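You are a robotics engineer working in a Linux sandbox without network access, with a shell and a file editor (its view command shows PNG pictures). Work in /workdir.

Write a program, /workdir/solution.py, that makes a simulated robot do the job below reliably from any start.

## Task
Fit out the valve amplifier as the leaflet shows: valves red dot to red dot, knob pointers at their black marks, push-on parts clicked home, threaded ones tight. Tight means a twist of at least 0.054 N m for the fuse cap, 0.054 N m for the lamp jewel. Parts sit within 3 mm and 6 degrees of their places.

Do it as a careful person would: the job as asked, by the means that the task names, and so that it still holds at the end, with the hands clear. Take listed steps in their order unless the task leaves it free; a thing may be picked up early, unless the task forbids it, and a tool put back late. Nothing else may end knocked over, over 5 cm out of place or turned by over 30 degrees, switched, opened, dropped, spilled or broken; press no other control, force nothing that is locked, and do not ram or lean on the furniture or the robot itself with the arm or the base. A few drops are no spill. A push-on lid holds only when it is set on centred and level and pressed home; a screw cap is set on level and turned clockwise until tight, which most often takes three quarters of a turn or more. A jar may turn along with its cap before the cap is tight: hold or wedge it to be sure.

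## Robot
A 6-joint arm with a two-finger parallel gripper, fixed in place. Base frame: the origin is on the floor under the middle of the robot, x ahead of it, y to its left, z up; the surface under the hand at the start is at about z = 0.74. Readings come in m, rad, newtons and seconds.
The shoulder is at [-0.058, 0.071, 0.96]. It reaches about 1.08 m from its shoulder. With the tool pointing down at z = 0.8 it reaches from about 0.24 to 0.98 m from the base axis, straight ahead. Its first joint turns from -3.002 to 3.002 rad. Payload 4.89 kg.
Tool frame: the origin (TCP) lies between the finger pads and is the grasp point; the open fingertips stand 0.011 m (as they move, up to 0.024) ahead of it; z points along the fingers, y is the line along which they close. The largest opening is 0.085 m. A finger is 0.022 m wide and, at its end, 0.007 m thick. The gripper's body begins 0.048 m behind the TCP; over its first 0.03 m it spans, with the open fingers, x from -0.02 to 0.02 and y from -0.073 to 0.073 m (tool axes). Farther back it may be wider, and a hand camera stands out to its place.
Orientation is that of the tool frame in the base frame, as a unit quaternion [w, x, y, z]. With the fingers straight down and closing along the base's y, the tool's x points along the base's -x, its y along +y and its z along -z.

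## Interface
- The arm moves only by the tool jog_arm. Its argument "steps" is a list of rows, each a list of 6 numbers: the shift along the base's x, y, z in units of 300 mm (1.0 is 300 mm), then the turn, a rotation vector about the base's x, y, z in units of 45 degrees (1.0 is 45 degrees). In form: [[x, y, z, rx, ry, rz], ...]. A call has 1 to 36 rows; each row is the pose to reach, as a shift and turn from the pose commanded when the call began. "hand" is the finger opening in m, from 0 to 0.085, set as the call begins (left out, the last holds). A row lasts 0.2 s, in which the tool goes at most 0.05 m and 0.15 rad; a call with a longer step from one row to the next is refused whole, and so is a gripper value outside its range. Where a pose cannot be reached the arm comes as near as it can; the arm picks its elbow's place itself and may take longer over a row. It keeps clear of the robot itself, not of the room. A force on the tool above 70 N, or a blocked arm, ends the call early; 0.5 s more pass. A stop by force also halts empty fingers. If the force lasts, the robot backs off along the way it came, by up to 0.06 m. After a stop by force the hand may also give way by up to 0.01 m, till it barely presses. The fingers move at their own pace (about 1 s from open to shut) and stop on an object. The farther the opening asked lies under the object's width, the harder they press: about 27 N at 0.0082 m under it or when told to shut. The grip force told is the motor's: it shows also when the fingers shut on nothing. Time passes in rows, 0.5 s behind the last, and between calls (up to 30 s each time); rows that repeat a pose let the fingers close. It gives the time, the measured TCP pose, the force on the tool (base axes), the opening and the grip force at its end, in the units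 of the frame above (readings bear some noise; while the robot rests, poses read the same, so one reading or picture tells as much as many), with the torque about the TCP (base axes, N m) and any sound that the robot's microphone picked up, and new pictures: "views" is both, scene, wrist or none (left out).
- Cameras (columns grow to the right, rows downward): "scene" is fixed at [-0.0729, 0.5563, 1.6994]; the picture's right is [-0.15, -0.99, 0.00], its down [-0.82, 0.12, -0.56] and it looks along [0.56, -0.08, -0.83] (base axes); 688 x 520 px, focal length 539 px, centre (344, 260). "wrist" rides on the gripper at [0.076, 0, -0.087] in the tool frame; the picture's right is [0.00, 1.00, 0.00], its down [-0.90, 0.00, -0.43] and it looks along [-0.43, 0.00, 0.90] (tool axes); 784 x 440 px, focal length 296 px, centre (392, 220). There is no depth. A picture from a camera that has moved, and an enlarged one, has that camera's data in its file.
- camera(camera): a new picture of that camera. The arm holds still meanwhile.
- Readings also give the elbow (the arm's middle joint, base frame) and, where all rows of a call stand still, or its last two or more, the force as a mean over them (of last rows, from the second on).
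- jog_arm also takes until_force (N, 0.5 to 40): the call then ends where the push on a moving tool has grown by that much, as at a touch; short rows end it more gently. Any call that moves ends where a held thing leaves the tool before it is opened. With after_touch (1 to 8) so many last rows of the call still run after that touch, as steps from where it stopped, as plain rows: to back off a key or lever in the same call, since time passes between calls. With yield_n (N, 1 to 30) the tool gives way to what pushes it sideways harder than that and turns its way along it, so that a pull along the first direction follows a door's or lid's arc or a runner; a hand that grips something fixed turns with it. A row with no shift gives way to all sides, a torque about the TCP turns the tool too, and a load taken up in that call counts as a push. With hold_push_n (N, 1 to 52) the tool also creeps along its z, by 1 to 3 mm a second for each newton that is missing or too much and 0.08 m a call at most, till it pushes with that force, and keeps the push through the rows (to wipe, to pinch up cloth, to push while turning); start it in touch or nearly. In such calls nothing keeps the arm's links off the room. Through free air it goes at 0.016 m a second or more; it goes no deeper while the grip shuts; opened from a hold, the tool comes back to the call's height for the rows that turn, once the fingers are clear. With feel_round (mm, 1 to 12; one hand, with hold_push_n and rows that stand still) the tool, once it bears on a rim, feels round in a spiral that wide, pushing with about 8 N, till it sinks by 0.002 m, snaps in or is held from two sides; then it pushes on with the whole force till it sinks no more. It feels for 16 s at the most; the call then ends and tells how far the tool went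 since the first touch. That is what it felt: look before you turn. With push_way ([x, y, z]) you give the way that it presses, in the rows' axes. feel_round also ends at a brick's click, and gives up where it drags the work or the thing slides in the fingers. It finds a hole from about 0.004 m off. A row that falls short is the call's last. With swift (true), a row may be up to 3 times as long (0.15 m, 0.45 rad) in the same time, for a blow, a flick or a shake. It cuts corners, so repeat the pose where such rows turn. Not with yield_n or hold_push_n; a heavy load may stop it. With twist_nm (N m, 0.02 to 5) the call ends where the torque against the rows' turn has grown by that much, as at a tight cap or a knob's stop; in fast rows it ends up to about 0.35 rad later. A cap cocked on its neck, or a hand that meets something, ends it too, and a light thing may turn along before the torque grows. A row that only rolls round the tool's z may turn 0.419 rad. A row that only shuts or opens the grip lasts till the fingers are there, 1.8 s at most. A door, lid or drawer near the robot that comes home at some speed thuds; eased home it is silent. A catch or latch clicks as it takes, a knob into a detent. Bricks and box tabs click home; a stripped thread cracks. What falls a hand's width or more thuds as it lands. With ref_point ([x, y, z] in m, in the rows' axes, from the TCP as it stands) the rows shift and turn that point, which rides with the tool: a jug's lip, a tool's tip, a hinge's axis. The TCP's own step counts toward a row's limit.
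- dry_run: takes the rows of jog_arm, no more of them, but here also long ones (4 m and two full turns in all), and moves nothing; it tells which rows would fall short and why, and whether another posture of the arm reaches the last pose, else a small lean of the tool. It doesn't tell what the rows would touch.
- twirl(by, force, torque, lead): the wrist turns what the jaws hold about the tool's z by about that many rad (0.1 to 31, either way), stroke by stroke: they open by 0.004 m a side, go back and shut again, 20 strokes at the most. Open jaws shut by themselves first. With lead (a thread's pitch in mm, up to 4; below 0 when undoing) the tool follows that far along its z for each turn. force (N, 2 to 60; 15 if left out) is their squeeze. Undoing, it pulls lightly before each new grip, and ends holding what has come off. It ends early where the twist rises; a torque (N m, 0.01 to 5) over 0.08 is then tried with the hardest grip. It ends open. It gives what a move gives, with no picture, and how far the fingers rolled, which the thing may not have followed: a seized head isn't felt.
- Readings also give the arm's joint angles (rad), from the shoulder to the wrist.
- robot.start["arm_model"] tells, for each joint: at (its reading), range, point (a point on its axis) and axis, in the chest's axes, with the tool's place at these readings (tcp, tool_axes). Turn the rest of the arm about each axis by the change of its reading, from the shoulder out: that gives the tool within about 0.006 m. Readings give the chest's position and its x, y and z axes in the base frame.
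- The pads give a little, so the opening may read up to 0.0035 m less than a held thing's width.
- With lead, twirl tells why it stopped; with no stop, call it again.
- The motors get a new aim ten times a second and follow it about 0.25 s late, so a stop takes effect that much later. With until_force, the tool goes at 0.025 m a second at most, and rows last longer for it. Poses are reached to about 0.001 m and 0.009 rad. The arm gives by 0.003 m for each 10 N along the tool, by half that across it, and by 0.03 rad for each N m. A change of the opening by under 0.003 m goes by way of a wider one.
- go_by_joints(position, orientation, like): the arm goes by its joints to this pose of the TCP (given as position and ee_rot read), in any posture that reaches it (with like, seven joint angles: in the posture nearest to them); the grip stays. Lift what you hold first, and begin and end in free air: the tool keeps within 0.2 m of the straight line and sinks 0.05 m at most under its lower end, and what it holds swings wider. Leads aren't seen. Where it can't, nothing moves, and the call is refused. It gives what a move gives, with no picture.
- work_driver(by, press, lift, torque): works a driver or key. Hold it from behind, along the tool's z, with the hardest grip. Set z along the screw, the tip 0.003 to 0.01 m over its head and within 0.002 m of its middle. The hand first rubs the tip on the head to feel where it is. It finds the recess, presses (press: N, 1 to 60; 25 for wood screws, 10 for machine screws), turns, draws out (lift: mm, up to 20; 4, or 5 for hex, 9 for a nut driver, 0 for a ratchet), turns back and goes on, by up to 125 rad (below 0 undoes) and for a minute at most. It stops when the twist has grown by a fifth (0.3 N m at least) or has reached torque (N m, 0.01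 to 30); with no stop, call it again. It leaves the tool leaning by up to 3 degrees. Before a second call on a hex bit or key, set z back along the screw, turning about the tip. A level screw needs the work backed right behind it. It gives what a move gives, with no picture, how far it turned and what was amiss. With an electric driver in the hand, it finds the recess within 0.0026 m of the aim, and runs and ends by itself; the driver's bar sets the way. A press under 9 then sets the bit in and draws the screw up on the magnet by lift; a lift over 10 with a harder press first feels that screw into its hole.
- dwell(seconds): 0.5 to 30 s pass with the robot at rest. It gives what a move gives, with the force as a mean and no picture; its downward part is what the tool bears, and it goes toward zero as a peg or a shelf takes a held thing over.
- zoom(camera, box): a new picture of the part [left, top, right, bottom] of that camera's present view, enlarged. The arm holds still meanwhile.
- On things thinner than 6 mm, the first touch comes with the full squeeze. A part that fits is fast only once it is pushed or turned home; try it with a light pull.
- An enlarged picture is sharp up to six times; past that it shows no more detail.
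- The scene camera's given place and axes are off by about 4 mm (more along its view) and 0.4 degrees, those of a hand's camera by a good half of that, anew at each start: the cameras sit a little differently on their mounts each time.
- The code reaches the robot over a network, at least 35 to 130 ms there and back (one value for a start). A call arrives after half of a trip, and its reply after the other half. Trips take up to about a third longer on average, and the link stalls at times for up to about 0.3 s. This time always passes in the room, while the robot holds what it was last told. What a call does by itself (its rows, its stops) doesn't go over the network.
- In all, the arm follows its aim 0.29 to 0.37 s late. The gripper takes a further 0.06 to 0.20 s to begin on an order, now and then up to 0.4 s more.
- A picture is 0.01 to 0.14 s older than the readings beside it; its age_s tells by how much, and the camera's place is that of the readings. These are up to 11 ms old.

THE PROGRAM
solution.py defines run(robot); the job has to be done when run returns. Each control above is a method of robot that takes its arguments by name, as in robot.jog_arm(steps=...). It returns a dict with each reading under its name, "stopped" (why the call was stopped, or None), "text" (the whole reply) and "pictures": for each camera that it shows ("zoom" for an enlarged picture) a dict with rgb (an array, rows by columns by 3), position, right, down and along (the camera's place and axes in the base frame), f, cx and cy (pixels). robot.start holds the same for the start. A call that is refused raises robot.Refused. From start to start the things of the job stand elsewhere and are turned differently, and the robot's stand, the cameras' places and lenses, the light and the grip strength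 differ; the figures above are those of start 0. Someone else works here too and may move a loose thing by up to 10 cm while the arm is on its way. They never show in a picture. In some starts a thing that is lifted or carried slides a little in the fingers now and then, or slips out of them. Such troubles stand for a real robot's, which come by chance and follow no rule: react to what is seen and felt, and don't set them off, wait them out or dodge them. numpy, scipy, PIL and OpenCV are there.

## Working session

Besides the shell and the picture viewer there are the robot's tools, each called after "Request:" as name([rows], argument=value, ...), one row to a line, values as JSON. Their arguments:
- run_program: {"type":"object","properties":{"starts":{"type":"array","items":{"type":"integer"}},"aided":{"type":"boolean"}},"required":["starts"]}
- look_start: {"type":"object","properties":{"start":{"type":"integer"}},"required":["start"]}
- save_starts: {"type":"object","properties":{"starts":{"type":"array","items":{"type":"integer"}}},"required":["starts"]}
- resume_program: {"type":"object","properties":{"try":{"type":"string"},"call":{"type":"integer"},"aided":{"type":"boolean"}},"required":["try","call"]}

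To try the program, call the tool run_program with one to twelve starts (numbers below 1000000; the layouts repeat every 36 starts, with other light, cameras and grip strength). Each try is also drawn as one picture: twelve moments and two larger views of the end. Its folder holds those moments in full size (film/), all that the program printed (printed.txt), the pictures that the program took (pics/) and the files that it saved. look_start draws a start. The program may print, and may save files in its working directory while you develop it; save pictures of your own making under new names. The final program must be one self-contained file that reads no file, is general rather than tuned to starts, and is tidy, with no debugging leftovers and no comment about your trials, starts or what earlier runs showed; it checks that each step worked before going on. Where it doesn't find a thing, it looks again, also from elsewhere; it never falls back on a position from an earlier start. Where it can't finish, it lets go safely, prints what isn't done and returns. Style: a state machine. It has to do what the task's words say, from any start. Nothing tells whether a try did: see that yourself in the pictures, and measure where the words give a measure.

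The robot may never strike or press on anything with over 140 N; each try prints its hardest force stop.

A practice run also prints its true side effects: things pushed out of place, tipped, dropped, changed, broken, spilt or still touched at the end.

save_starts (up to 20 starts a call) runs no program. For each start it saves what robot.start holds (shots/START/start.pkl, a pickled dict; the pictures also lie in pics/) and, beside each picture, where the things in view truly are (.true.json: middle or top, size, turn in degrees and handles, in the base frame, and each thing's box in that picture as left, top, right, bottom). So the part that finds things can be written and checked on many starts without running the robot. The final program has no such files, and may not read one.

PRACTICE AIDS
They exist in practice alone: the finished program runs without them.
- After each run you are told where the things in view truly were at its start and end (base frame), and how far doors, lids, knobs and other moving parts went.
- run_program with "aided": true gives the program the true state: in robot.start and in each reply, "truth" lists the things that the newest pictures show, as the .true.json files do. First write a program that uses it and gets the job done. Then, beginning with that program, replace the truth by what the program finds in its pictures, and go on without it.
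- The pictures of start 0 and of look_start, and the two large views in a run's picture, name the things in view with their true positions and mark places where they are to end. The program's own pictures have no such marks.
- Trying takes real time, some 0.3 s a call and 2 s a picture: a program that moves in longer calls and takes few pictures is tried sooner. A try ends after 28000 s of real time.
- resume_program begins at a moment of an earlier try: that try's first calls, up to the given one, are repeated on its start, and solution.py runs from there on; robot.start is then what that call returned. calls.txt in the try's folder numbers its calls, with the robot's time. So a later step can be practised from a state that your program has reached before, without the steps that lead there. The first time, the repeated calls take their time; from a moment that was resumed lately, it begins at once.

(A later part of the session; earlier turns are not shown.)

```bash
cd /workdir && cat dev/src/60_measure.py dev/src/70_eyes.py
```

```text
# ---------------------------------------------------------------------------------------------------------------------
# Measuring an upright part from close by: its outlines are matched with the picture's edges.

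def ring(z, radius):
    """An outline: its height, and points with their normals as complex numbers, in mm."""
    normals = np.exp(1j * np.linspace(0, 2 * np.pi, 30 + int(12 * radius), endpoint=False))
    return z, radius * normals, normals


def strokes(z, *ends):
    """An outline of straight strokes, and of their mirror images in the part's y axis."""
    points = [np.linspace(a, b, int(2 * abs(b - a)) + 1) for a, b in ends]
    normals = np.concatenate([np.full(len(p), 1j * (b - a) / abs(b - a)) for p, (a, b) in zip(points, ends)])
    points = np.concatenate(points)
    return z, np.r_[points, -points.conj()], np.r_[normals, -normals.conj()]


OUTLINES = {
    SMALL: [ring(44.5, 10.35), ring(53, 1.75), ring(53, 1.2)],
    OUTPUT: [ring(72.5, 14.15)],
    RECTIFIER: [ring(90.5, 15.6)],
    SHIELD: [ring(58, 5.9), ring(58, 12.95), ring(57, 14.2)],
    FUSE: [ring(31.5, 3.05)],
    CAP: [ring(22, 7.45)],
    JEWEL: [ring(11, 9.5), ring(11, 7.8)],
    KNOB: [ring(2.5, 10.95), strokes(15, (0.8 + 0j, 0.8 + 15.8j), (0j, 0.8 + 0j), (15.8j, 0.8 + 15.8j)),
           strokes(14.5, (-13j, 4 - 13j), (4.5 - 12.5j, 5.2 - 5j), (5 + 5j, 1.4 + 16j))]}
DOME_DOTS = {SMALL: (7.7 * MM, 49.8 * MM), OUTPUT: (10 * MM, 80.8 * MM), RECTIFIER: (11.7 * MM, 98.3 * MM)}  # radius, height
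GLASS_TUBES = {SMALL: (10.5, 7, 44), OUTPUT: (14.2, 38, 72), RECTIFIER: (15.6, 38, 90)}  # radius, from, to in mm
FINE, SEARCH, LEAST_QUALITY = 0.1 * MM, 7 * MM, 0.38


def edge_field(view, middle, z, half):
    """Edges on a level patch, as complex numbers whose angle is twice the edge's normal."""
    patch = view.sample(level_grid(Frame(middle, 0), half, FINE, z))
    smooth = cv2.GaussianBlur(np.log(patch + 12), (0, 0), 1.5)
    slope = np.gradient(smooth, axis=1) + 1j * np.gradient(smooth, axis=0)
    edges = np.nan_to_num(np.mean(slope ** 2, 2))
    return 2 * edges / (abs(edges) + 0.012 ** 2) ** 0.85


def match_outlines(view, outlines, origin, yaws, search):
    """The origin (within search of the given one) and yaw at which outlines fit the edges best, and how well."""
    reach = int((max(abs(points).max() for _, points, _ in outlines) + 1) * MM / FINE)
    room = int(round(search / FINE))
    fields = [edge_field(view, origin, origin[2] + z * MM, (reach + room) * FINE) for z, _, _ in outlines]
    best = origin, 0.0, -np.inf
    for yaw in yaws:
        score = 0
        for edges, (_, points, normals) in zip(fields, outlines):
            kernel, at = np.zeros((2 * reach + 1,) * 2, complex), points * np.exp(1j * yaw) * MM / FINE
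            np.add.at(kernel, (reach + np.int32(at.imag.round()), reach + np.int32(at.real.round())),
                      (normals * np.exp(1j * yaw)) ** 2)
            score += cv2.matchTemplate(np.float32(np.dstack([edges.real, edges.imag])),
                                       np.float32(np.dstack([kernel.real, kernel.imag])), cv2.TM_CCORR)
        score = cv2.GaussianBlur(score, (0, 0), 0.8) / sum(len(points) for _, points, _ in outlines)
        row, column = np.unravel_index(np.argmax(score), score.shape)
        if score[row, column] > best[2]:
            best = origin + np.array([column - room, row - room, 0]) * FINE, yaw, score[row, column]
    return best


def dome_dot_yaw(view, kind, foot):
    """The yaw of an upright valve from the red dot on its dome, or None."""
    radius, height = DOME_DOTS[kind]
    points = level_grid(Frame(foot, 0), radius + 4 * MM, FINE, foot[2] + height)
    off = abs(np.linalg.norm((points - foot)[..., :2], axis=-1) - radius)
    rgb = np.nan_to_num(view.sample(points))
    red = cv2.GaussianBlur(rgb[..., 0] - 1.6 * rgb[..., 1:].max(-1), (0, 0), 1.5)
    core = cv2.GaussianBlur(red, (0, 0), 8) * (off < 1 * MM)
    peak = np.unravel_index(np.argmax(core), core.shape)
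    dot = (red > 0.4 * core[peak]) & (np.linalg.norm(points - points[peak], axis=-1) < 4.5 * MM)
    if core[peak] < 12 or not 12 < dot.sum() * (FINE / MM) ** 2 < 32:
        return None
    return wrap(bearing(points[dot].mean(0) - foot) + np.pi / 2)


def pointer_yaw(view, foot):
    """The rough yaw of a knob: the way in which a dark line runs between light flanks."""
    yaws = np.radians(np.arange(0, 360, 3))
    best = -np.inf, foot, 0.0
    for shift in level_grid(Frame(np.zeros(3), 0), 1.5 * MM, 0.75 * MM, 0).reshape(-1, 3):
        middle = foot + shift + KNOB.height * UP + np.linspace(1.5, 11, 12)[:, None, None] * MM * heading(yaws + np.pi / 2)
        line, left, right, tail = (np.nan_to_num(view.sample(points, view.rgb[..., 1])).mean(0) for points in (
            middle, middle + 1.7 * MM * heading(yaws), middle - 1.7 * MM * heading(yaws),
            middle - 12.5 * MM * heading(yaws + np.pi / 2)))
        score = np.minimum(np.minimum(left, right), tail) - line
        if score.max() > best[0]:
            best = score.max(), foot + shift, yaws[np.argmax(score)]
    return best[1:]


def measure_upright(view, part):
    """The upright part as this view shows it near its supposed place, or None."""
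    kind, outlines, yaw = part.kind, OUTLINES[part.kind], 0.0
    if kind is KNOB:
        foot, yaw = pointer_yaw(view, match_outlines(view, outlines[:1], part.foot, [0], SEARCH)[0])
        foot, yaw, _ = match_outlines(view, outlines, foot, yaw + np.radians(np.arange(-9, 10, 1.5)), 2 * MM)
        foot, yaw, quality = match_outlines(view, outlines, foot, yaw + np.radians(np.arange(-1.2, 1.3, 0.4)), 0.5 * MM)
    else:
        foot, _, quality = match_outlines(view, outlines, part.foot, [0], SEARCH)
    if kind in VALVES:
        yaw = dome_dot_yaw(view, kind, foot)
    L('   quality', kind.name, quality, yaw)
    return replace(part, foot=foot, yaw=yaw) if quality > LEAST_QUALITY and yaw is not None else None


def measure_lying(view, part):
    """The same for a valve that lies: its glass gives its place, and its foot is at the end where pins show."""
    radius, low, high = GLASS_TUBES[part.kind]
    end = (high - low) / 2 * 1j
    outlines = [strokes(0, (radius - end, radius + end)),
                strokes(0.75 * radius, *((0.4 * radius + y, 0.85 * radius + y) for y in (-end, end)))]
    offset = (low + high) / 2 * MM
    yaws = bearing(part.axis) - np.pi / 2 + np.radians(np.arange(-12, 13, 1.5))
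    middle, yaw, quality = match_outlines(view, outlines, part.foot + offset * part.axis, yaws, 12 * MM)

    def stripes(axis):
        place = Frame(middle + (3.5 * MM - offset + (part.kind is not SMALL) * 5 * MM) * axis, yaw)
        patch = view.sample(level_grid(place, (0.7 * part.kind.radius, 2 * MM), 0.25 * MM, middle[2]))
        return abs(np.diff(np.nan_to_num(patch[..., 1]).mean(0))).sum()

    axis = max(heading(yaw + np.array([0.5, -0.5]) * np.pi), key=stripes)
    L('   quality', part.kind.name, quality, stripes(axis), stripes(-axis))
    return replace(part, foot=middle - offset * axis, axis=axis) if quality > LEAST_QUALITY else None


# ---------------------------------------------------------------------------------------------------------------------
# Looking round.

class Eyes:
    """Takes the hand camera to where things can be seen, and keeps the world up to date."""

    def __init__(self, robot, arm, planner):
        self.robot, self.arm, self.planner, self.world = robot, arm, planner, planner.world
        self.lens = np.zeros(7)
        self.wide = robot.start["pictures"]["wrist"]

    def go(self, goal, opening=None):
        """Takes the empty hand to goal along a clear route."""
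        arm = self.arm
        for _ in range(3):
            route = self.planner.route(arm.aim, goal, max(arm.opening, opening or 0))
            if route and arm.follow(route, hand=opening):
                return
            if route and arm.stopped:
                break
            home = unit((self.world.kinematics.shoulder - arm.position) * (1, 1, 0))
            arm.line(shifted(arm.aim, 0.03 * UP + 0.02 * home), until_force=6)
        raise Trouble("the hand could not get to its place")

    def picture(self):
        return View(self.robot.camera(camera="wrist")["pictures"]["wrist"], self.lens, View.FREE_ROWS)

    def zoom(self, point, margin, rows=View.FREE_ROWS):
        """An enlarged picture of a point with a margin round it, as far as that is in sight."""
        arm, wide = self.arm, self.wide
        q = (point - arm.position - arm.axes @ CAMERA_PLACE) @ arm.axes @ CAMERA_AXES
        scale = wide["f"] / max(q[2], 0.05)
        at, size = scale * q[:2] + (wide["cx"], wide["cy"]), np.array([wide["rgb"].shape[1], rows])
        low, high = np.clip(at - scale * margin, 0, size - 40), np.clip(at + scale * margin, 40, size)
        picture = self.robot.zoom(camera="wrist", box=[int(v) for v in (*low, *high)])["pictures"]["zoom"]
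        return View(picture, self.lens, int(picture["cy"] + (rows - wide["cy"]) * picture["f"] / wide["f"]))

    def look(self, target, distance, margin, direction=UP, yaw=None):
        """An enlarged picture of target from about this distance and direction, with about this yaw of the hand."""
        yaw, weight = (self.arm.aim[3], 0.1) if yaw is None else (yaw, 1.0)
        pose = self.planner.viewpoint(target, distance, unit(direction), yaw, self.arm.opening, weight)
        if pose is None:
            raise Trouble("there is no clear place to look from")
        self.go(pose)
        return self.zoom(target, margin)

    def overview(self, attempt):
        """Finds the table, the leaflet's easel and the chassis from high above."""
        arm, world, base = self.arm, self.world, self.world.kinematics.shoulder
        scene = View(self.robot.start["pictures"]["scene"], np.zeros(7))
        seen = table_points([scene, View(self.wide, self.lens, View.FREE_ROWS)], base)
        middle = (seen.mean(0) if len(seen) else arm.position) - base
        ahead = bearing(middle)
        place = base + heading(ahead) * np.clip(np.hypot(*middle[:2]) - 0.2 + 0.06 * attempt, 0.4, 0.65)
        place[2] = TABLE_Z + 0.52 - 0.04 * attempt
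        arm.follow([np.r_[place, arm.aim[3:]]], hand=0.04)
        views = []
        for turn, tilt in ((0, 0), (0.5, 0.35), (-0.5, 0.35)):
            arm.follow(world.kinematics.unwound(np.r_[place, ahead + turn, tilt]))
            views.append(self.picture())
        table = find_table(views, base)
        if table is None:
            raise Trouble("the table was not found")
        world.table, world.table_half = table
        world.easel, deck = find_easel(views, *table), find_deck(views, *table)
        if deck is None:
            raise Trouble("the chassis was not found")
        self.find_chassis(deck)

    def find_chassis(self, near):
        """Looks for the chassis near this point, from above and then from the sides."""
        for attempt in range(5):
            view = self.look(near, 0.42, 0.25, UP + 0.3 * (attempt > 0) * heading(attempt * np.pi / 2))
            chassis = find_chassis(view, near)
            if chassis:
                return self.world.move_chassis(chassis)
        raise Trouble("the chassis was not found")

    def calibrate(self):
        """Looks at the chassis' dots from many sides, and fits the chassis' place and the camera's errors to them."""
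        world, views = self.world, []
        ahead = bearing(world.chassis.origin - world.kinematics.shoulder)
        for k, turn in enumerate(np.linspace(2.5, -2.5, 8)):
            target = world.chassis.world(((-0.105, 0.085)[k // 2 % 2], -0.03), DECK_Z)
            side = heading(world.chassis.yaw - np.pi / 2 + (-0.9, 0, 0.9)[k % 3])
            views.append(self.look(target, (0.2, 0.3)[k % 2], (0.075, 0.15)[k % 2], UP + 0.3 * side, ahead + turn))
        for search in (18 * MM, 3 * MM):
            sightings = [sighting for view in views for sighting in dot_sightings(view, world.chassis, search)]
            if len(sightings) < 12:
                raise Trouble("too few of the chassis' dots were seen")
            world.chassis, miss = fit_chassis(sightings, world.chassis, self.lens)
        L('calibration', len(sightings), miss * 1000, self.lens * 1000)
        if miss > 0.4 * MM:
            raise Trouble("the camera could not be calibrated")

    def check_chassis(self, place):
        """Makes sure that the chassis still stands where it stood, near this place on it; else measures it anew."""
        def sightings_at(x, search):
            target = world.chassis.world((np.clip(x, -0.09, 0.08), -0.03), DECK_Z)
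            view = self.look(target, 0.25, 0.11, UP + 0.25 * heading(world.chassis.yaw - np.pi / 2))
            return dot_sightings(view, world.chassis, search)

        world = self.world
        misses = [view.on_level(pixel, DECK_Z) - world.chassis.world(DOTS[index], DECK_Z)
                  for view, index, pixel in sightings_at(place[0], 6 * MM)]
        L('   chassis', np.array(misses).reshape(-1, 3)[:, :2] * 1000)
        if len(misses) > 1 and np.linalg.norm(np.median(misses, 0)) < 0.35 * MM:
            return
        if len(misses) < 2:
            self.find_chassis(world.chassis.origin)
        sightings = [sighting for x in (-1, 0, 1) for sighting in sightings_at(x, 10 * MM)]
        if len({index for _, index, _ in sightings}) < 4:
            raise Trouble("too few of the chassis' dots were seen")
        world.move_chassis(fit_chassis(sightings, world.chassis)[0])
        L('   chassis moved', world.chassis.origin, world.chassis.yaw)

    def survey_views(self, slant):
        """Pictures that between them show each free spot of the table twice, and what may stand on it."""
        world, views = self.world, []
        spots = level_grid(world.table, world.table_half - 0.02, 0.03, TABLE_Z).reshape(-1, 3)
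        spots = spots[(world.easel_gap(spots) > 0) & (box_gap(world.chassis, CHASSIS_HALF, DECK_Z, spots) > 0)]
        apart = np.linalg.norm(spots[:, None] - spots, axis=2)
        wanted, target = np.full(len(spots), 2), self.arm.position
        while np.sum(wanted ** 2) > 8 and len(views) < 24:
            best = np.argmax((apart < 0.13) @ wanted ** 2 / (1 + np.linalg.norm((spots - target)[:, :2], axis=1)))
            target = spots[best]
            views.append(self.look(target, 0.4, 0.19, UP + slant * heading(2.4 * len(views))))
            seen = views[-1].shows(spots) & views[-1].shows(spots + 0.08 * UP) | (apart[best] < 0.08)
            wanted = np.maximum(wanted - seen, 0)
        return views

    def survey(self, kinds):
        """Finds the holders and the loose parts of these kinds, and looks again from other sides if one is missing."""
        world, views = self.world, []
        for slant in (0.12, 0.35):
            views += self.survey_views(slant)
            evidence = Evidence(views, world)
            world.holders = evidence.holders()
            loose = evidence.parts(kinds)
            world.parts = [part for part in world.parts if part.fitted] + loose
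            L('survey', len(views), len(world.holders), len(loose), len(kinds))
            if len(loose) == len(kinds):
                return

    def measure(self, part):
        """The part as it shows from close above, tried from up to three places; None if it is not there."""
        for attempt in range(3):
            direction = UP + 0.15 * (attempt > 0) * heading(3.0 * attempt)
            if part.upright:
                view = self.look(part.foot + part.kind.height * UP, 0.2, 0.03, direction)
                found = measure_upright(view, part)
            else:
                found = measure_lying(self.look(part.middle, 0.2, 0.07, direction), part)
            if found:
                return found
        return None

    def still_there(self, part):
        """A last look between the fingers before they go down."""
        view = self.zoom(part.middle, 0.05, self.wide["rgb"].shape[0])
        return not Evidence([view], self.world).gone(part)
```

```bash
cd /workdir && cat dev/src/80_job.py dev/rec.py dev/expC.py dev/build.sh dev/load.py dev/ana2.py dev/sub.py
```

```text
# ---------------------------------------------------------------------------------------------------------------------
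# The job.

class Job:
    """A state machine: each state is a method that does one step, checks it and returns the next state."""
    TROUBLES_PER_STEP, TROUBLES_IN_ALL, TRANSFERS_PER_STEP = 4, 10, 9
    YAW_TOLERANCE, PLACE_TOLERANCE = np.radians(3.2), 2 * MM
    TIGHT = 0.09  # N m

    def __init__(self, robot):
        self.robot, self.world = robot, World(Kinematics(robot.start))
        self.planner = Planner(self.world)
        self.arm = Arm(robot, self.world.kinematics)
        self.eyes = Eyes(robot, self.arm, self.planner)
        self.todo = list(STEPS)
        self.troubles = self.all_troubles = self.transfers = 0
        self.calibrated = self.surveyed = False
        self.part = self.transfer = None
        self.held = None  # the part between the fingers, in the tool frame

    def run(self):
        state = self.find_bench
        while state:
            try:
                L('STATE', state.__name__, self.part and self.part.kind.name, 't', self.robot.t, 'call', self.robot.n); self.robot.tag = state.__name__
                state = state()
            except (Trouble, self.robot.Refused) as trouble:
                print(f"Trouble: {trouble}")
                L('TROUBLE', trouble)
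                self.troubles, self.all_troubles, self.surveyed = self.troubles + 1, self.all_troubles + 1, False
                state = None if state == self.give_up else self.give_up if self.spent() else self.recover
        for kind, _ in self.todo:
            print(f"Not done: {kind.name}")

    def spent(self):
        return self.troubles > self.TROUBLES_PER_STEP or self.all_troubles > self.TROUBLES_IN_ALL

    def fitted(self):
        """The part of the present step as it should end."""
        kind, place = self.todo[0]
        return Part(kind, self.world.chassis.world(place, DECK_Z + kind.seat), UP, self.world.chassis.yaw, True)

    def in_hand(self):
        """The held part where it is now."""
        arm, held = self.arm, self.held
        return replace(held, foot=arm.position + arm.axes @ held.foot, axis=arm.axes @ held.axis)

    def update(self, part):
        """Puts this in the place of what was known of the present part."""
        self.world.parts = [other for other in self.world.parts if other is not self.part] + [part]
        self.part = part

    def find_bench(self):
        self.eyes.overview(self.troubles)
        self.eyes.calibrate()
        self.calibrated = True
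        return self.choose

    def choose(self):
        if not self.todo:
            return self.finish
        kind, place = self.todo[0]
        self.eyes.check_chassis(place)
        if not self.surveyed:
            self.eyes.survey([kind for kind, _ in self.todo])
            self.surveyed = True
        loose = sorted((part for part in self.world.parts if part.kind is kind and not part.fitted),
                       key=lambda part: (not part.upright, np.linalg.norm(part.foot - self.fitted().foot)))
        if not loose:
            raise Trouble(f"no {kind.name} was found")
        self.part = loose[self.troubles // 2 % len(loose)]
        return self.measure

    def measure(self):
        found = self.eyes.measure(self.part)
        if not found:
            raise Trouble(f"the {self.part.kind.name} is not where it was seen")
        self.update(found)
        return self.plan

    def plan(self):
        self.transfers += 1
        if self.transfers > self.TRANSFERS_PER_STEP:
            return self.give_up
        self.transfer = self.planner.next_transfer(self.part, self.fitted())
        if not self.transfer:
            raise Trouble(f"there is no room to grip the {self.part.kind.name}")
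        t = self.transfer; L('plan', t.result.fitted, t.result.upright, 'slack', self.planner.slack, t.pick, t.place)
        return self.pick

    def pick(self):
        arm, part, pose, width = self.arm, self.part, self.transfer.pick, self.transfer.width
        self.eyes.go(raised(pose, rise_for(part)), width + self.planner.slack)
        if not self.eyes.still_there(part):
            raise Trouble(f"the {part.kind.name} is no longer in its place")
        if not arm.line(raised(pose, 3 * MM), step=4 * MM, until_force=5):
            raise Trouble(f"the fingers met something on their way down to the {part.kind.name}")
        arm.line(shifted(arm.aim, pose[:3] - arm.position), step=1 * MM)
        if np.linalg.norm(pose[:3] - arm.position) > 0.9 * MM:
            arm.line(shifted(arm.aim, 0.8 * (pose[:3] - arm.position)), step=1 * MM)
        arm.set_hand(0)
        L('gripped', (arm.position - pose[:3]) * 1000, arm.width, arm.force)
        if abs(arm.width - width) > 2.5 * MM:
            raise Trouble(f"the {part.kind.name} is not between the fingers")
        self.held = replace(part, foot=(part.foot - arm.position) @ arm.axes, axis=part.axis @ arm.axes)
        self.held.foot[1] = (part.foot - pose[:3]) @ tool_axes(pose)[:, 1]  # the fingers have centred it
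        if not arm.line(raised(arm.aim, rise_for(part)), step=5 * MM, until_force=25):
            raise Trouble(f"the {part.kind.name} did not come up")
        return self.carry

    def carry(self):
        arm, transfer = self.arm, self.transfer
        goal = raised(transfer.place, rise_for(transfer.result))
        route = self.planner.route(arm.aim, goal, transfer.width, (self.part,), self.held.spheres())
        if not route or not arm.follow(route) or abs(arm.width - transfer.width) > 3.5 * MM:
            raise Trouble(f"the {self.part.kind.name} could not be carried")
        return self.enter if transfer.result.fitted else self.set_down

    def steer(self, target, tolerance):
        """Brings the held part's foot to target, unless it meets something first."""
        for attempt in range(3):
            error = target - self.in_hand().foot
            L('  steer', error * 1000)
            if np.hypot(*error[:2]) < tolerance * (1 + 0.3 * attempt) and abs(error[2]) < 1 * MM:
                return
            step = np.clip(np.linalg.norm(error) / 6, 0.3 * MM, 4 * MM)
            if not self.arm.line(shifted(self.arm.aim, error * (1 if attempt < 2 else 0.7)), step=step, hold=2,
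                                 until_force=4):
                return

    def depth(self):
        """How far the held part still is over where it should rest."""
        return self.in_hand().foot[2] - self.transfer.result.foot[2]

    def lower(self, force):
        """Lowers the held part slowly until it bears with this force.  Tells whether it does."""
        for _ in range(2):
            way = min(self.depth() + 12 * MM, 36 * MM)
            if way > 1 * MM and not self.arm.line(raised(self.arm.aim, -way), step=0.8 * MM, until_force=force):
                return True
        return False

    def let_go(self):
        self.update(self.transfer.result)
        self.arm.set_hand(self.transfer.width + self.planner.slack)
        self.held = None
        self.arm.line(raised(self.arm.aim, rise_for(self.part)), step=10 * MM)

    def set_down(self):
        self.steer(self.transfer.result.foot + 8 * MM * UP, 1.5 * MM)
        if not self.lower(1.5) or self.depth() > 12 * MM:
            raise Trouble(f"the {self.part.kind.name} did not come to rest on the table")
        L('set down', self.depth() * 1000)
        self.let_go()
        return self.measure if self.surveyed else self.choose

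    def enter(self):
        """Lowers the part to its seat and presses it home, feeling for the way in wherever it bears on a rim."""
        arm, kind, seat = self.arm, self.part.kind, self.transfer.result.foot
        arm.sounds = ""
        for _ in range(3):
            self.steer(seat + (kind.rim - kind.seat + 3.5 * MM) * UP, (0.35 if kind is KNOB else 0.5) * MM)
            for doubt in (1.5 * MM, 8 * MM, 8 * MM):
                if not self.lower(2.5):
                    raise Trouble(f"the {kind.name} met nothing at its seat")
                L('  lowered', (self.in_hand().foot - seat) * 1000, arm.sounds)
                if "snap" in arm.sounds or kind is FUSE and self.depth() < 8 * MM:
                    self.lower(kind.push)
                    return self.release
                inside = arm.feel_round(kind.push)
                L('  felt', inside, (self.in_hand().foot - seat) * 1000, arm.force, arm.sounds)
                if "snap" in arm.sounds:
                    return self.release
                if inside and kind.threaded and self.depth() < doubt:
                    return self.tighten
                if not inside:
                    break
            arm.line(raised(arm.aim, kind.rim - kind.seat + 10 * MM - self.depth()), step=3 * MM, until_force=25)
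        raise Trouble(f"the {kind.name} does not go into its place")

    def tighten(self):
        """Turns the part clockwise stroke by stroke, within the room that the hand has, until it resists."""
        arm, fitted, opening = self.arm, self.transfer.result, self.transfer.width + STROKE_SLACK
        centre = fitted.foot + arm.aim[:3] - arm.position
        arm.line(raised(arm.aim, -0.8 * MM))
        ahead, behind = self.planner.turning_window(arm.aim, centre, opening, (self.part, *self.world.under(fitted)))
        stroke, total = min(ahead + behind, 2.8), 0
        L('window', ahead, behind)

        def turn(angle, rate=0.14, **options):
            return arm.jog(turned(arm.aim, centre, np.linspace(0, angle, int(abs(angle) / rate) + 2)[1:]), **options)

        while total < 8.5 * np.pi and stroke > 0.2:
            yaw = arm.aim[3]
            resists = ahead > 0.1 and not turn(-ahead, twist_nm=0.08)
            done = wrap(yaw - arm.aim[3])
            L('  stroke', total + done, (arm.position - fitted.foot) * 1000, arm.force, arm.torque, resists)
            arm.set_hand(opening)
            turn(stroke - ahead + done)
            arm.set_hand(0)
            total, ahead = total + done, stroke
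            if resists:
                twists, step = [], min(0.09, stroke / 5)
                for _ in range(5):
                    turn(-step, 0.05, hold=2)
                    twists.append(arm.torque[2] - np.cross(fitted.foot - arm.position, arm.force)[2])
                L('  twists', np.array(twists))
                total, ahead = total + 5 * step, ahead - 5 * step
                if np.mean(sorted(twists)[2:]) > self.TIGHT:
                    if total < 1.5 * np.pi:
                        raise Trouble(f"the {fitted.kind.name} jams on its thread")
                    return self.release
        raise Trouble(f"the {fitted.kind.name} does not get tight")

    def release(self):
        self.let_go()
        return self.verify if self.part.kind.keyed else self.next_step

    def verify(self):
        """Looks whether the part sits and points as it should.  If not, it is pulled out and fitted again."""
        fitted, found = self.part, self.eyes.measure(self.part)
        if not found:
            fitted.fitted = False
            raise Trouble(f"the {fitted.kind.name} does not show in its place")
        L('verify', fitted.kind.name, (found.foot - fitted.foot) * 1000, np.degrees(wrap(found.yaw - fitted.yaw)))
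        if (abs(wrap(found.yaw - fitted.yaw)) < self.YAW_TOLERANCE
                and np.linalg.norm(found.foot - fitted.foot) < self.PLACE_TOLERANCE):
            return self.next_step
        self.update(replace(found, fitted=False))
        self.eyes.check_chassis(self.todo[0][1])
        return self.plan

    def next_step(self):
        self.todo.pop(0)
        self.troubles = self.transfers = 0
        return self.choose

    def still_holding(self):
        if self.held:
            self.arm.set_hand(0)
            if abs(self.arm.width - self.transfer.width) > 3.5 * MM:
                self.held = None
        return bool(self.held)

    def withdraw(self):
        """Opens the fingers a little and draws them up."""
        self.held = None
        if self.arm.opening == 0:
            self.arm.set_hand(self.transfer.width + self.planner.slack)
        self.arm.line(raised(self.arm.aim, 0.05), step=5 * MM, until_force=8)

    def recover(self):
        """Frees the hand, so that the step can begin anew with a fresh look."""
        arm = self.arm
        if not self.calibrated:
            return self.find_bench
        if self.still_holding() and arm.line(raised(arm.aim, 0.04), step=4 * MM, until_force=20):
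            part = self.in_hand()
            part.axis = UP if part.upright else unit(part.axis * (1, 1, 0))
            transfer = self.planner.set_aside(self.part, Transfer(arm.aim, arm.aim, self.transfer.width, part))
            if not transfer:
                return self.give_up
            self.transfer = transfer
            return self.carry
        self.withdraw()
        return self.choose

    def give_up(self):
        """Rests a held part on whatever is under it, and takes the hand away."""
        if self.still_holding():
            for _ in range(12):
                if not self.arm.line(raised(self.arm.aim, -30 * MM), step=2 * MM, until_force=3):
                    break
        self.withdraw()
        return None

    def finish(self):
        self.eyes.look(self.world.chassis.origin, 0.35, 0.2)
        return None


def run(robot):
    Job(robot).run()


# ================================================= DEV ONLY =========================================================
import pickle, time, traceback
LOG = open('log.txt', 'w')
def L(*a):
    print(*[np.round(x, 4).tolist() if isinstance(x, (np.ndarray, np.floating, float)) else x for x in a], file=LOG, flush=True)
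KINDS = {k.name: k for k in (SMALL, SHIELD, OUTPUT, RECTIFIER, FUSE, CAP, JEWEL, KNOB)}
def extra(r):
    skip = ('time', 'position', 'ee_rot', 'force', 'ft_torque', 'grip_width', 'gripper_force', 'joint angles', 'elbow', 'chest', 'joints allow', 'mean force', 'stops so far', 'truth')
    return ' | '.join(l.split('; the commanded pose now')[0] for l in r['text'].split('\n') if l and not l.startswith(skip))
BUDGET, T0 = 2100, time.time()
class OutOfTime(Exception): pass
class Rec:
    """Counts calls, keeps the truth and what each picture was for."""
    def __init__(s, robot):
        s.r, s.n, s.start, s.Refused = robot, 0, robot.start, robot.Refused
        s.pics, s.tag, s.truth, s.last, s.t = [], '', robot.start.get('truth', []), robot.start, 0
    def __getattr__(s, name):
        def call(**kw):
            if s.t > BUDGET or s.n > 1800 or time.time() - T0 > 1.1 * BUDGET + 500: raise OutOfTime()
            r = getattr(s.r, name)(**kw); s.n += 1
            if 'position' in r: s.last = r; s.t = r['time']
            if r.get('pictures'):
                s.truth = r.get('truth', [])
                for k, p in r['pictures'].items():
                    s.pics.append(dict(n=s.n, cam=k, tag=s.tag, truth=s.truth, meta={a: b for a, b in p.items() if a != 'rgb'},
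                                       tool={a: s.last[a] for a in ('position', 'ee_rot', 'grip_width')}))
            if name != 'dry_run' and not r.get('pictures') and (r.get('stopped') or extra(r)): L('   call', s.n, 't', s.t, s.tag, extra(r))
            return r
        return call
    def save(s, **more):
        pickle.dump(dict(pics=s.pics, **more), open('rec.pkl', 'wb'))
def part_of(t):
    k = KINDS[t['name']]; c = np.array(t['centre']); y = np.radians(t['yaw'])
    if t['tilt'] > 20: return Part(k, c - heading(y - np.pi / 2) * k.height / 2, heading(y - np.pi / 2))
    foot = np.r_[c[:2], t['foot_top_z'][0]]
    if k is KNOB: foot = foot - 0.0024 * heading(y + np.pi / 2)
    return Part(k, foot, yaw=y)
def seen_things(rec, first=0):
    th = {}
    for p in rec.pics[first:]:
        for t in p['truth']: th[(t['name'], tuple(t['centre']))] = t
    return list(th.values())
def part_of(t):
    k = KINDS[t['name']]; c = np.array(t['centre']); y = np.radians(t['yaw'])
    if t['tilt'] > 20: return Part(k, c - heading(y - np.pi / 2) * k.height / 2, heading(y - np.pi / 2))
    foot = np.r_[c[:2], t['foot_top_z'][0]]
    if k is KNOB: foot = foot - 0.0024 * heading(y + np.pi / 2)
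    return Part(k, foot, yaw=y)
_survey = Eyes.survey
def survey(s, kinds):
    s.robot.tag = 'survey'; return _survey(s, kinds)
Eyes.survey = survey
_overview = Eyes.overview
def overview(s, a):
    s.robot.tag = 'overview'; _overview(s, a); s.robot.tag = 'calib'
Eyes.overview = overview
def run(robot):
    rec = Rec(robot); job = Job(rec); world = job.world
    try: job.run()
    except Exception:
        L(traceback.format_exc()); print(traceback.format_exc()[-300:])
    rec.save(lens=job.eyes.lens, chassis=world.chassis and (world.chassis.origin, world.chassis.yaw), table=world.table and (world.table.origin, world.table.yaw, world.table_half), base=world.kinematics.shoulder)
#!/bin/bash
# build.sh [extra files...] : concatenates dev/src/*.py (+ extras) into solution.py
cd /workdir; cat dev/src/[0-8]*.py "$@" > solution.py; python3 -m py_compile solution.py && wc -l solution.py
import glob,pickle,numpy as np,cv2,sys,os,types,json
src=''.join(open(f).read() for f in sorted(glob.glob('/workdir/dev/src/[0-8]*.py')))
open('/workdir/dev/lib.py','w').write(src) if not os.path.exists('/workdir/dev/lib.py') or open('/workdir/dev/lib.py').read()!=src else None
import lib; LINES=[]; lib.L=lambda *a: LINES.append(a)
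from lib import *
KINDS={k.name:k for k in (SMALL,SHIELD,OUTPUT,RECTIFIER,FUSE,CAP,JEWEL,KNOB)}
class Run:
        s.path=path; s.d=pickle.load(open(path+'/rec.pkl','rb')); s.lens=np.array(s.d['lens'])
        files=[f for f in sorted(glob.glob(path+'/pics/*.png'),key=lambda f:int(os.path.basename(f).split('_')[0])) if not os.path.basename(f).startswith('000_')]
        s.pics=s.d['pics']
        assert len(files)==len(s.pics),(path,len(files),len(s.pics))
        for p,f in zip(s.pics,files): p['file']=f
        if s.d.get('table'): s.table=Frame(*s.d['table'][:2]); s.half=s.d['table'][2]
        if s.d.get('chassis'): s.chassis=Frame(*s.d['chassis'])
        s.base=s.d['base']
        s.f0=[p['meta']['f'] for p in s.pics if p['cam']=='wrist'][0]
    def view(s,p,rows=View.FREE_ROWS):
        m=dict(p['meta'],rgb=cv2.imread(p['file'])[...,::-1])
        v=View(m,s.lens,int(m['cy']+(rows-220)*m['f']/s.f0)); v.rec=p
        return v
    def views(s,tag,**k): return [s.view(p,**k) for p in s.pics if p['tag']==tag]
    def things(s,tags=('overview','calib','survey')):
        th={}
        for p in s.pics:
            if p['tag'] in tags:
                for t in p['truth']: th[(t['name'],tuple(t['centre']))]=t
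        return list(th.values())
def runs(pat): return [Run(os.path.dirname(f)) for f in sorted(glob.glob(f'/workdir/runs/{pat}/rec.pkl'))]
def draw(v,im,pts,col=(0,255,0),closed=True):
    cv2.polylines(im,[np.int32(np.clip(v.pixels(pts)-0.5,-3000,3000)*16)],closed,col,1,cv2.LINE_AA,4)
def sheet(ims,cols,out='/workdir/view/a.png',scale=1):
    ims=[cv2.resize(np.uint8(np.clip(np.nan_to_num(i),0,255)),None,fx=scale,fy=scale,interpolation=cv2.INTER_AREA) for i in ims]
    ims=[np.dstack([i]*3) if i.ndim==2 else i for i in ims]
    H=max(i.shape[0] for i in ims);W=max(i.shape[1] for i in ims)
    M=np.zeros(((len(ims)+cols-1)//cols*H,cols*W,3),np.uint8)
    for k,i in enumerate(ims): M[k//cols*H:k//cols*H+i.shape[0],k%cols*W:k%cols*W+i.shape[1]]=i
    cv2.imwrite(out,M[...,::-1])
import glob,re,sys,numpy as np
# compact per-part summary of the logs of the new Job
for f in sorted(glob.glob(f'runs/{sys.argv[1]}/log.txt')):
    out='== '+f.split('/')[1]; name=None
    for l in open(f):
        w=l.split()
        def vec(): return eval(re.search(r'\[.*?\]',l)[0])
        if l.startswith('calibration'): out+=f' cal {w[1]} {w[2]}'
        elif l.startswith('survey'): out+=f' SURVEY({w[1]}v {w[3]}/{w[4]})'
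        elif l.startswith('STATE pick'): out+=' | '+''.join(x[:3] for x in w[2:4])
        elif l.startswith('plan'):
            v=re.findall(r'\[.*?\]',l); t=np.degrees(eval(v[1])[4]); pre=('' if w[1]=='True' else '~stage' if w[2]=='True' else '~flat')+(f'~{t:.0f}' if abs(t)>1 else ''); out+=' '+pre if pre else ''
        elif l.startswith('  lowered'): out+=f' L{vec()[2]:.0f}'+('*' if 'snap' in l else '')
        elif l.startswith('  felt'): v=vec(); out+=f" F{'' if w[1]=='True' else '!NO'}{v[2]:.0f}"+(f'({np.hypot(*v[:2]):.1f})' if np.hypot(*v[:2])>1.6 else '')+('*' if 'snap' in l else '')
        elif l.startswith('  stroke') and 'True' in l: out+=f' T{float(w[1]):.1f}'
        elif l.startswith('  twists'): out+=f':{np.mean(sorted(vec())[2:]):.2f}'
        elif l.startswith('verify'):
            v=vec(); y=float(w[-1]); out+=f' V({np.hypot(*v[:2]):.1f},{y:.0f})' if np.hypot(*v[:2])>1 or abs(y)>2 else ''
        elif l.startswith('TROUBLE') or 'chassis moved' in l or 'Error' in l: out+=' !!'+l.strip()[:70]
        elif 'heard' in l and 'call' in l and re.search('thud|crack|crash|break|shatter',l): out+=' !!'+l.split('heard')[1][:30].strip()
        elif l.startswith('STATE finish'): out+=f' DONE t={w[-3]}'
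    print(out)
def sub(f,*pairs):
    f='/workdir/dev/'+f; s=open(f).read()
    for a,b in zip(pairs[::2],pairs[1::2]):
        assert a in s,(f,a); s=s.replace(a,b)
    open(f,'w').write(s)
def cut(f,a,b,new):
    f='/workdir/dev/'+f; s=open(f).read(); i=s.index(a); j=s.index(b,i) if b else len(s)
    open(f,'w').write(s[:i]+new+s[j:])
```

```bash
cd /workdir && python3 dev/ana2.py '017*'; ls runs/017_start183 runs/017_start183/pics | head -60; cat runs/017_start183/log.txt | cut -c1-200 | head -40
```

```text
== 017_start180 cal 27 0.1003 SURVEY(24v 15/15) ~8 | smaval L6 F-0* ~-8 | smaval L6 F0* ~8 | smaval L14 F0* !!chassis moved [0.6584, 0.4522, 0.7973] -2.289 ~8 | valshi L20 F-0* | valshi L20 F-0* | valshi L20 F-0* | outval L12 F-0* | outval L1 F0* | recval L1 F0* | glafus L21 F0 L0 | fuscap L5 F0 T18.8:0.23 | lamjew L1 F1 T18.7:0.23 | poikno L0* ~8 | poikno L2 F0* ~8 | poikno L9 F0* DONE t=1041.2
== 017_start181 cal 27 0.116 SURVEY(24v 15/15) | smaval L7 F0* V(1.1,0) | smaval L5 F-0* | smaval L6 F0* V(1.7,-0) | valshi L-0* | valshi L20 F-0* | valshi L0* | outval L2 F0* | outval L1 F0* ~stage~-45 | recval | recval L1 F0* | glafus L0 | fuscap L4 F0 T18.7:0.17 | lamjew L1 F1 T19.0:0.27 | poikno L0* !!chassis moved [0.6068, -0.4653, 0.7973] -2.4105 ~stage~-8 | poikno | poikno L8 F-0* ~-8 | poikno L8 F0* DONE t=1058.5
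== 017_start182 cal 27 0.0646 SURVEY(24v 15/15) ~8 | smaval L6 F0* ~8 | smaval L13 F-0* | smaval L14 F0* ~8 | valshi L0* | valshi L19 F-0* | valshi L19 F0* | outval L3 F0* | outval L13 F-0* | recval L13 F0* | glafus L4 | fuscap L5 F0 T18.8:0.15 | lamjew L1 F1 T18.7:0.15 | poikno L0* | poikno L8 F0* | poikno !!TROUBLE the pointer knob is no longer in its place SURVEY(22v 1/1) ~8 | poikno L9 F0* DONE t=1132.2
== 017_start183 !!TROUBLE the chassis was not found !!TROUBLE the chassis was not found !!TROUBLE the chassis was not found !!TROUBLE the chassis was not found !!TROUBLE the chassis was not found
== 017_start184 cal 28 0.1533 !!chassis moved [0.6793, -0.3228, 0.7973] -0.0531 SURVEY(24v 15/15) | smaval L14 F3 L3 F3 L3 F-0* V(0.9,11) | smaval L13 F-0* ~8 | smaval L8 F0* !!chassis moved [0.6793, -0.3228, 0.7973] -0.0536 | smaval L6 F-0* V(2.0,1) | valshi L20 F0* | valshi L2 F0* | valshi L20 F0* | outval L13 F0* ~16 | outval L9 F0* | recval L1 F0* V(0.4,-4) | recval L1 F0* | glafus L21 F0 L0 ~-24 | fuscap L0 F!NO-0 L0 F0 T18.8:0.18 | lamjew L1 F!NO0 L1 F!NO0 L0 F0 T18.7:0.20 | poikno L9 F0* | poikno L9 F-0* ~stage~-16 | poikno | poikno L7 F-1* DONE t=1286.7
== 017_start185 cal 27 0.1053 SURVEY(24v 15/15) ~8 | smaval L14 F-0* V(0.4,2) !!chassis moved [0.6926, 0.2324, 0.7973] -2.357 | smaval L6 F0* | smaval L6 F-0* V(0.9,2) | valshi L20 F-0* | valshi L17 F-0* | valshi L20 F-0* | outval L1 F0* | outval L12 F0* | recval L1 F-0* | glafus L-0 | fuscap L0 F0 T18.8:0.10 | lamjew L1 F1 T18.8:0.11 ~16 | poikno L-0* | poikno L1 F0* ~16 | poikno L4 F0* DONE t=1005.6
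== 017_start186 cal 26 0.1815 SURVEY(23v 15/15) | smaval L14 F0(1.7)* | smaval L14 F0* | smaval L15 F-0(1.7)* | valshi L20 F0(1.8)* | valshi L15 F0* | valshi L20 F0* | outval L13 F-0* ~8 | outval L12 F0* ~stage~55 | recval | recval L14 F0(2.5)* | glafus L-0 ~8 | fuscap L5 F0 T19.1:0.13 | lamjew L2 F1 T18.7:0.20 | poikno L9 F0* ~24 | poikno L8 F-0* | poikno L9 F0* DONE t=1080.6
== 017_start188 cal 27 0.1086 SURVEY(24v 15/15) ~8 | smaval L8 F0* | smaval L14 F1* | smaval L6 F-0* | valshi L20 F0* | valshi L-0* !!chassis moved [0.8522, -0.1959, 0.7973] -1.6638 | valshi L0* ~-40 | outval L1 F0* V(0.3,-2) !!chassis moved [0.8522, -0.1961, 0.7973] -1.6625 | outval L1 F0* | recval L1 F0* | glafus L-0 | fuscap L0 F0 T18.8:0.14 | lamjew L1 F!NO1 L16 F!NO16(3.8) L16 F!NO16(3.4) !!TROUBLE the lamp jewel does not go into its place SURVEY(24v 3/4) SURVEY(48v 3/4) !!TROUBLE no lamp jewel was found SURVEY(23v 3/4) SURVEY(47v 3/4) !!TROUBLE no lamp jewel was found SURVEY(23v 3/4) SURVEY(47v 3/4) !!TROUBLE no lamp jewel was found SURVEY(21v 3/4) SURVEY(45v 3/4) !!TROUBLE no lamp jewel was found
== 017_start189 cal 23 0.0883 SURVEY(24v 15/15) | smaval L14 F0* | smaval L6 F3 L3 F-0* | smaval L6 F3 L3 F0* V(1.6,-0) | valshi L20 F0* | valshi L20 F-0* | valshi L19 F-0* | outval L4 F-0* ~8 | outval L3 F0* | recval L1 F0* | glafus L20 F-0 L-0 ~-16 | fuscap L4 F!NO-0 L-0 F-0 T18.7:0.24 | lamjew L1 F1 T18.7:0.28 | poikno L9 F0* ~-24 | poikno L3 F0* | poikno L9 F-0* DONE t=1105.7
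== 017_start190 cal 24 0.0868 SURVEY(23v 15/15) | smaval L10 F-0* | smaval L15 F-0* | smaval L11 F-0* | valshi L20 F-0* | valshi L25 F5(1.6)* | valshi L20 F-0(1.7)* | outval L12 F0* | outval L12 F0* ~stage~-55 | recval | recval L2 F0* | glafus L21 F0 L0 | fuscap L5 F0 T18.7:0.14 | lamjew L4 F1 T18.8:0.20 | poikno L9 F0* | poikno L8 F0* ~-16 | poikno L9 F0* DONE t=1067.7
== 017_start191 cal 26 0.1294 SURVEY(24v 15/15) | smaval L6 F0* | smaval L6 F0* ~-8 | smaval L8 F0* V(1.3,2) | valshi L20 F0* | valshi L20 F0* | valshi L20 F0* | outval L1 F0* | outval L7 F-0* ~stage~-45 | recval !!TROUBLE the hand could not get to its place SURVEY(24v 7/7) ~stage~-45 | recval !!TROUBLE the hand could not get to its place !!TROUBLE the hand could not get to its place !!TROUBLE the hand could not get to its place !!TROUBLE the hand could not get to its place
== 017_start193 cal 30 0.1082 !!TROUBLE the hand could not get to its place !!TROUBLE the hand could not get to its place !!chassis moved [0.2507, 0.7504, 0.7973] -1.8067 SURVEY(24v 15/15) ~16 | smaval L14 F0* | smaval L6 F0* V(1.7,1) | smaval L6 F0* V(1.3,0) ~16 | valshi L20 F0* !!chassis moved [0.2505, 0.7505, 0.7973] -1.8064 | valshi L19 F0* | valshi L20 F0* | outval L12 F0* | outval L2 F0* ~flat | recval ~stage~45 | recval | recval L12 F0* | glafus L21 F0 L0 | fuscap L4 F-0 T18.8:0.15 | lamjew L1 F2 L2 F2 T18.7:0.26 ~stage~16 | poikno | poikno L8 F0* ~16 | poikno L9 F0* | poikno L-0* DONE t=1260.3
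runs/017_start183:
calls.txt
film
film.png
log.txt
pics
printed.txt
rec.pkl
solution.py

runs/017_start183/pics:
000_scene.json
000_scene.png
000_wrist.json
000_wrist.png
004_wrist.json
004_wrist.png
006_wrist.json
006_wrist.png
008_wrist.json
008_wrist.png
012_wrist.json
012_wrist.png
014_wrist.json
014_wrist.png
017_wrist.json
017_wrist.png
021_wrist.json
021_wrist.png
023_wrist.json
023_wrist.png
025_wrist.json
025_wrist.png
029_wrist.json
029_wrist.png
031_wrist.json
031_wrist.png
034_wrist.json
034_wrist.png
038_wrist.json
038_wrist.png
040_wrist.json
040_wrist.png
042_wrist.json
042_wrist.png
STATE find_bench None t 0 call 0
TROUBLE the chassis was not found
STATE recover None t 10.3 call 7
STATE find_bench None t 10.3 call 7
TROUBLE the chassis was not found
STATE recover None t 21.8 call 14
STATE find_bench None t 21.8 call 14
TROUBLE the chassis was not found
STATE recover None t 33.1 call 21
STATE find_bench None t 33.1 call 21
TROUBLE the chassis was not found
STATE recover None t 44.2 call 28
STATE find_bench None t 44.2 call 28
TROUBLE the chassis was not found
STATE give_up None t 55.6 call 35
```

```bash
cd /workdir && grep -n -B12 -A6 TROUBLE runs/017_start188/log.txt | cut -c1-330 | head -120
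```

```text
286-  steer [0.7694, -0.6339, 7.298]
287-   call 371 t 817.6 enter stopped in row 6: the force on the tool changed by as much as was asked
288-   call 372 t 818.9 enter stopped in row 3: the force on the tool changed by as much as was asked
289-  lowered [-1.751, -0.3803, 16.001] 
290-   call 373 t 835.8 enter the tool went since the first touch: [-0.0016, -0.0006, 0.0]
291-  felt False [-3.6685, -1.0346, 16.004] [-0.53, -0.08, 3.92] 
292-  steer [3.619, 1.0504, -6.5029]
293-   call 375 t 838.1 enter stopped in row 4: the force on the tool changed by as much as was asked
294-   call 376 t 839.3 enter stopped in row 3: the force on the tool changed by as much as was asked
295-  lowered [-3.6685, -0.9346, 16.104] 
296-   call 377 t 856.6 enter the tool went since the first touch: [0.0016, -0.0021, -0.0001]
297-  felt False [-1.8322, -2.8604, 15.9027] [-0.21, 0.28, 3.97] 
298:TROUBLE the lamp jewel does not go into its place
299-STATE recover lamp jewel t 857.5 call 378
300-STATE choose lamp jewel t 863.4 call 381
301-   chassis [[0.0461, 0.1306], [-0.0617, 0.1322], [-0.1497, 0.1088], [-0.2426, 0.0653]]
302-   found pointer knob [0.8609, -0.5695, 0.74] False 3102.6576 3102.6576
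303-   found pointer knob [0.6439, -0.494, 0.74] False 1190.4972 1216.908
304-   found pointer knob [0.7104, -0.621, 0.74] False 955.7226 955.7226
305-survey 24 2 3 4
306-   found pointer knob [0.8609, -0.571, 0.74] False 5024.8835 5024.8835
307-   found pointer knob [0.6389, -0.4945, 0.74] False 2738.3125 2756.0184
308-   found pointer knob [0.7104, -0.624, 0.74] False 2416.6812 2433.5055
309-survey 48 2 3 4
310:TROUBLE no lamp jewel was found
311-STATE recover lamp jewel t 1058.1 call 484
312-   call 485 t 1085.3 recover out of reach, approached as far as the arm can: row 6 (row 6: joint 3 at its end (1 is at the shoulder); short by 0.007 m and 0.0 rad)
313-STATE choose lamp jewel t 1085.3 call 485
314-   chassis [[-0.0674, 0.0829], [-0.1116, 0.0844], [-0.1801, 0.0163]]
315-   found pointer knob [0.6419, -0.496, 0.74] False 1587.5014 1587.5014
316-   found pointer knob [0.8624, -0.567, 0.74] False 1570.8216 1570.8216
317-   found pointer knob [0.7109, -0.621, 0.74] False 973.2437 990.7868
318-survey 23 2 3 4
319-   found pointer knob [0.8609, -0.5695, 0.74] False 3571.7432 3571.7432
320-   found pointer knob [0.6429, -0.493, 0.74] False 2972.0437 3087.7945
321-   found pointer knob [0.7104, -0.6205, 0.74] False 2164.5494 2182.0868
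322-survey 47 2 3 4
323:TROUBLE no lamp jewel was found
324-STATE recover lamp jewel t 1289.3 call 587
325-STATE choose lamp jewel t 1306.1 call 588
326-   chassis [[-0.1815, -0.0589], [-0.252, -0.0326], [-0.3356, -0.0551]]
327-   found pointer knob [0.6409, -0.4965, 0.74] False 1585.9958 1585.9958
328-   found pointer knob [0.8609, -0.5685, 0.74] False 1570.9359 1570.9359
329-   found pointer knob [0.7109, -0.6245, 0.74] False 931.1165 931.1165
330-survey 23 2 3 4
331-   found pointer knob [0.8604, -0.5685, 0.74] False 3521.0356 3521.0356
332-   found pointer knob [0.6424, -0.496, 0.74] False 3387.5702 3422.3076
333-   found pointer knob [0.7104, -0.623, 0.74] False 2881.9745 2899.5327
334-survey 47 2 3 4
335:TROUBLE no lamp jewel was found
336-STATE recover lamp jewel t 1486.0 call 687
337-STATE choose lamp jewel t 1501.8 call 688
338-   chassis [[0.1626, -0.0281], [0.062, -0.0809], [-0.0246, -0.1243], [-0.1675, -0.1636]]
339-   found pointer knob [0.8609, -0.567, 0.74] False 1803.7292 1803.7292
340-   found pointer knob [0.6399, -0.497, 0.74] False 1610.1889 1610.1889
341-   found pointer knob [0.7104, -0.6235, 0.74] False 1397.3646 1397.3646
342-survey 21 2 3 4
343-   found pointer knob [0.6419, -0.496, 0.74] False 2984.5157 3002.0154
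344-   found pointer knob [0.8599, -0.569, 0.74] False 2648.8894 2665.0668
345-   found pointer knob [0.7099, -0.624, 0.74] False 2560.2265 2577.8479
346-survey 45 2 3 4
347:TROUBLE no lamp jewel was found
348-STATE give_up lamp jewel t 1713.1 call 791
```

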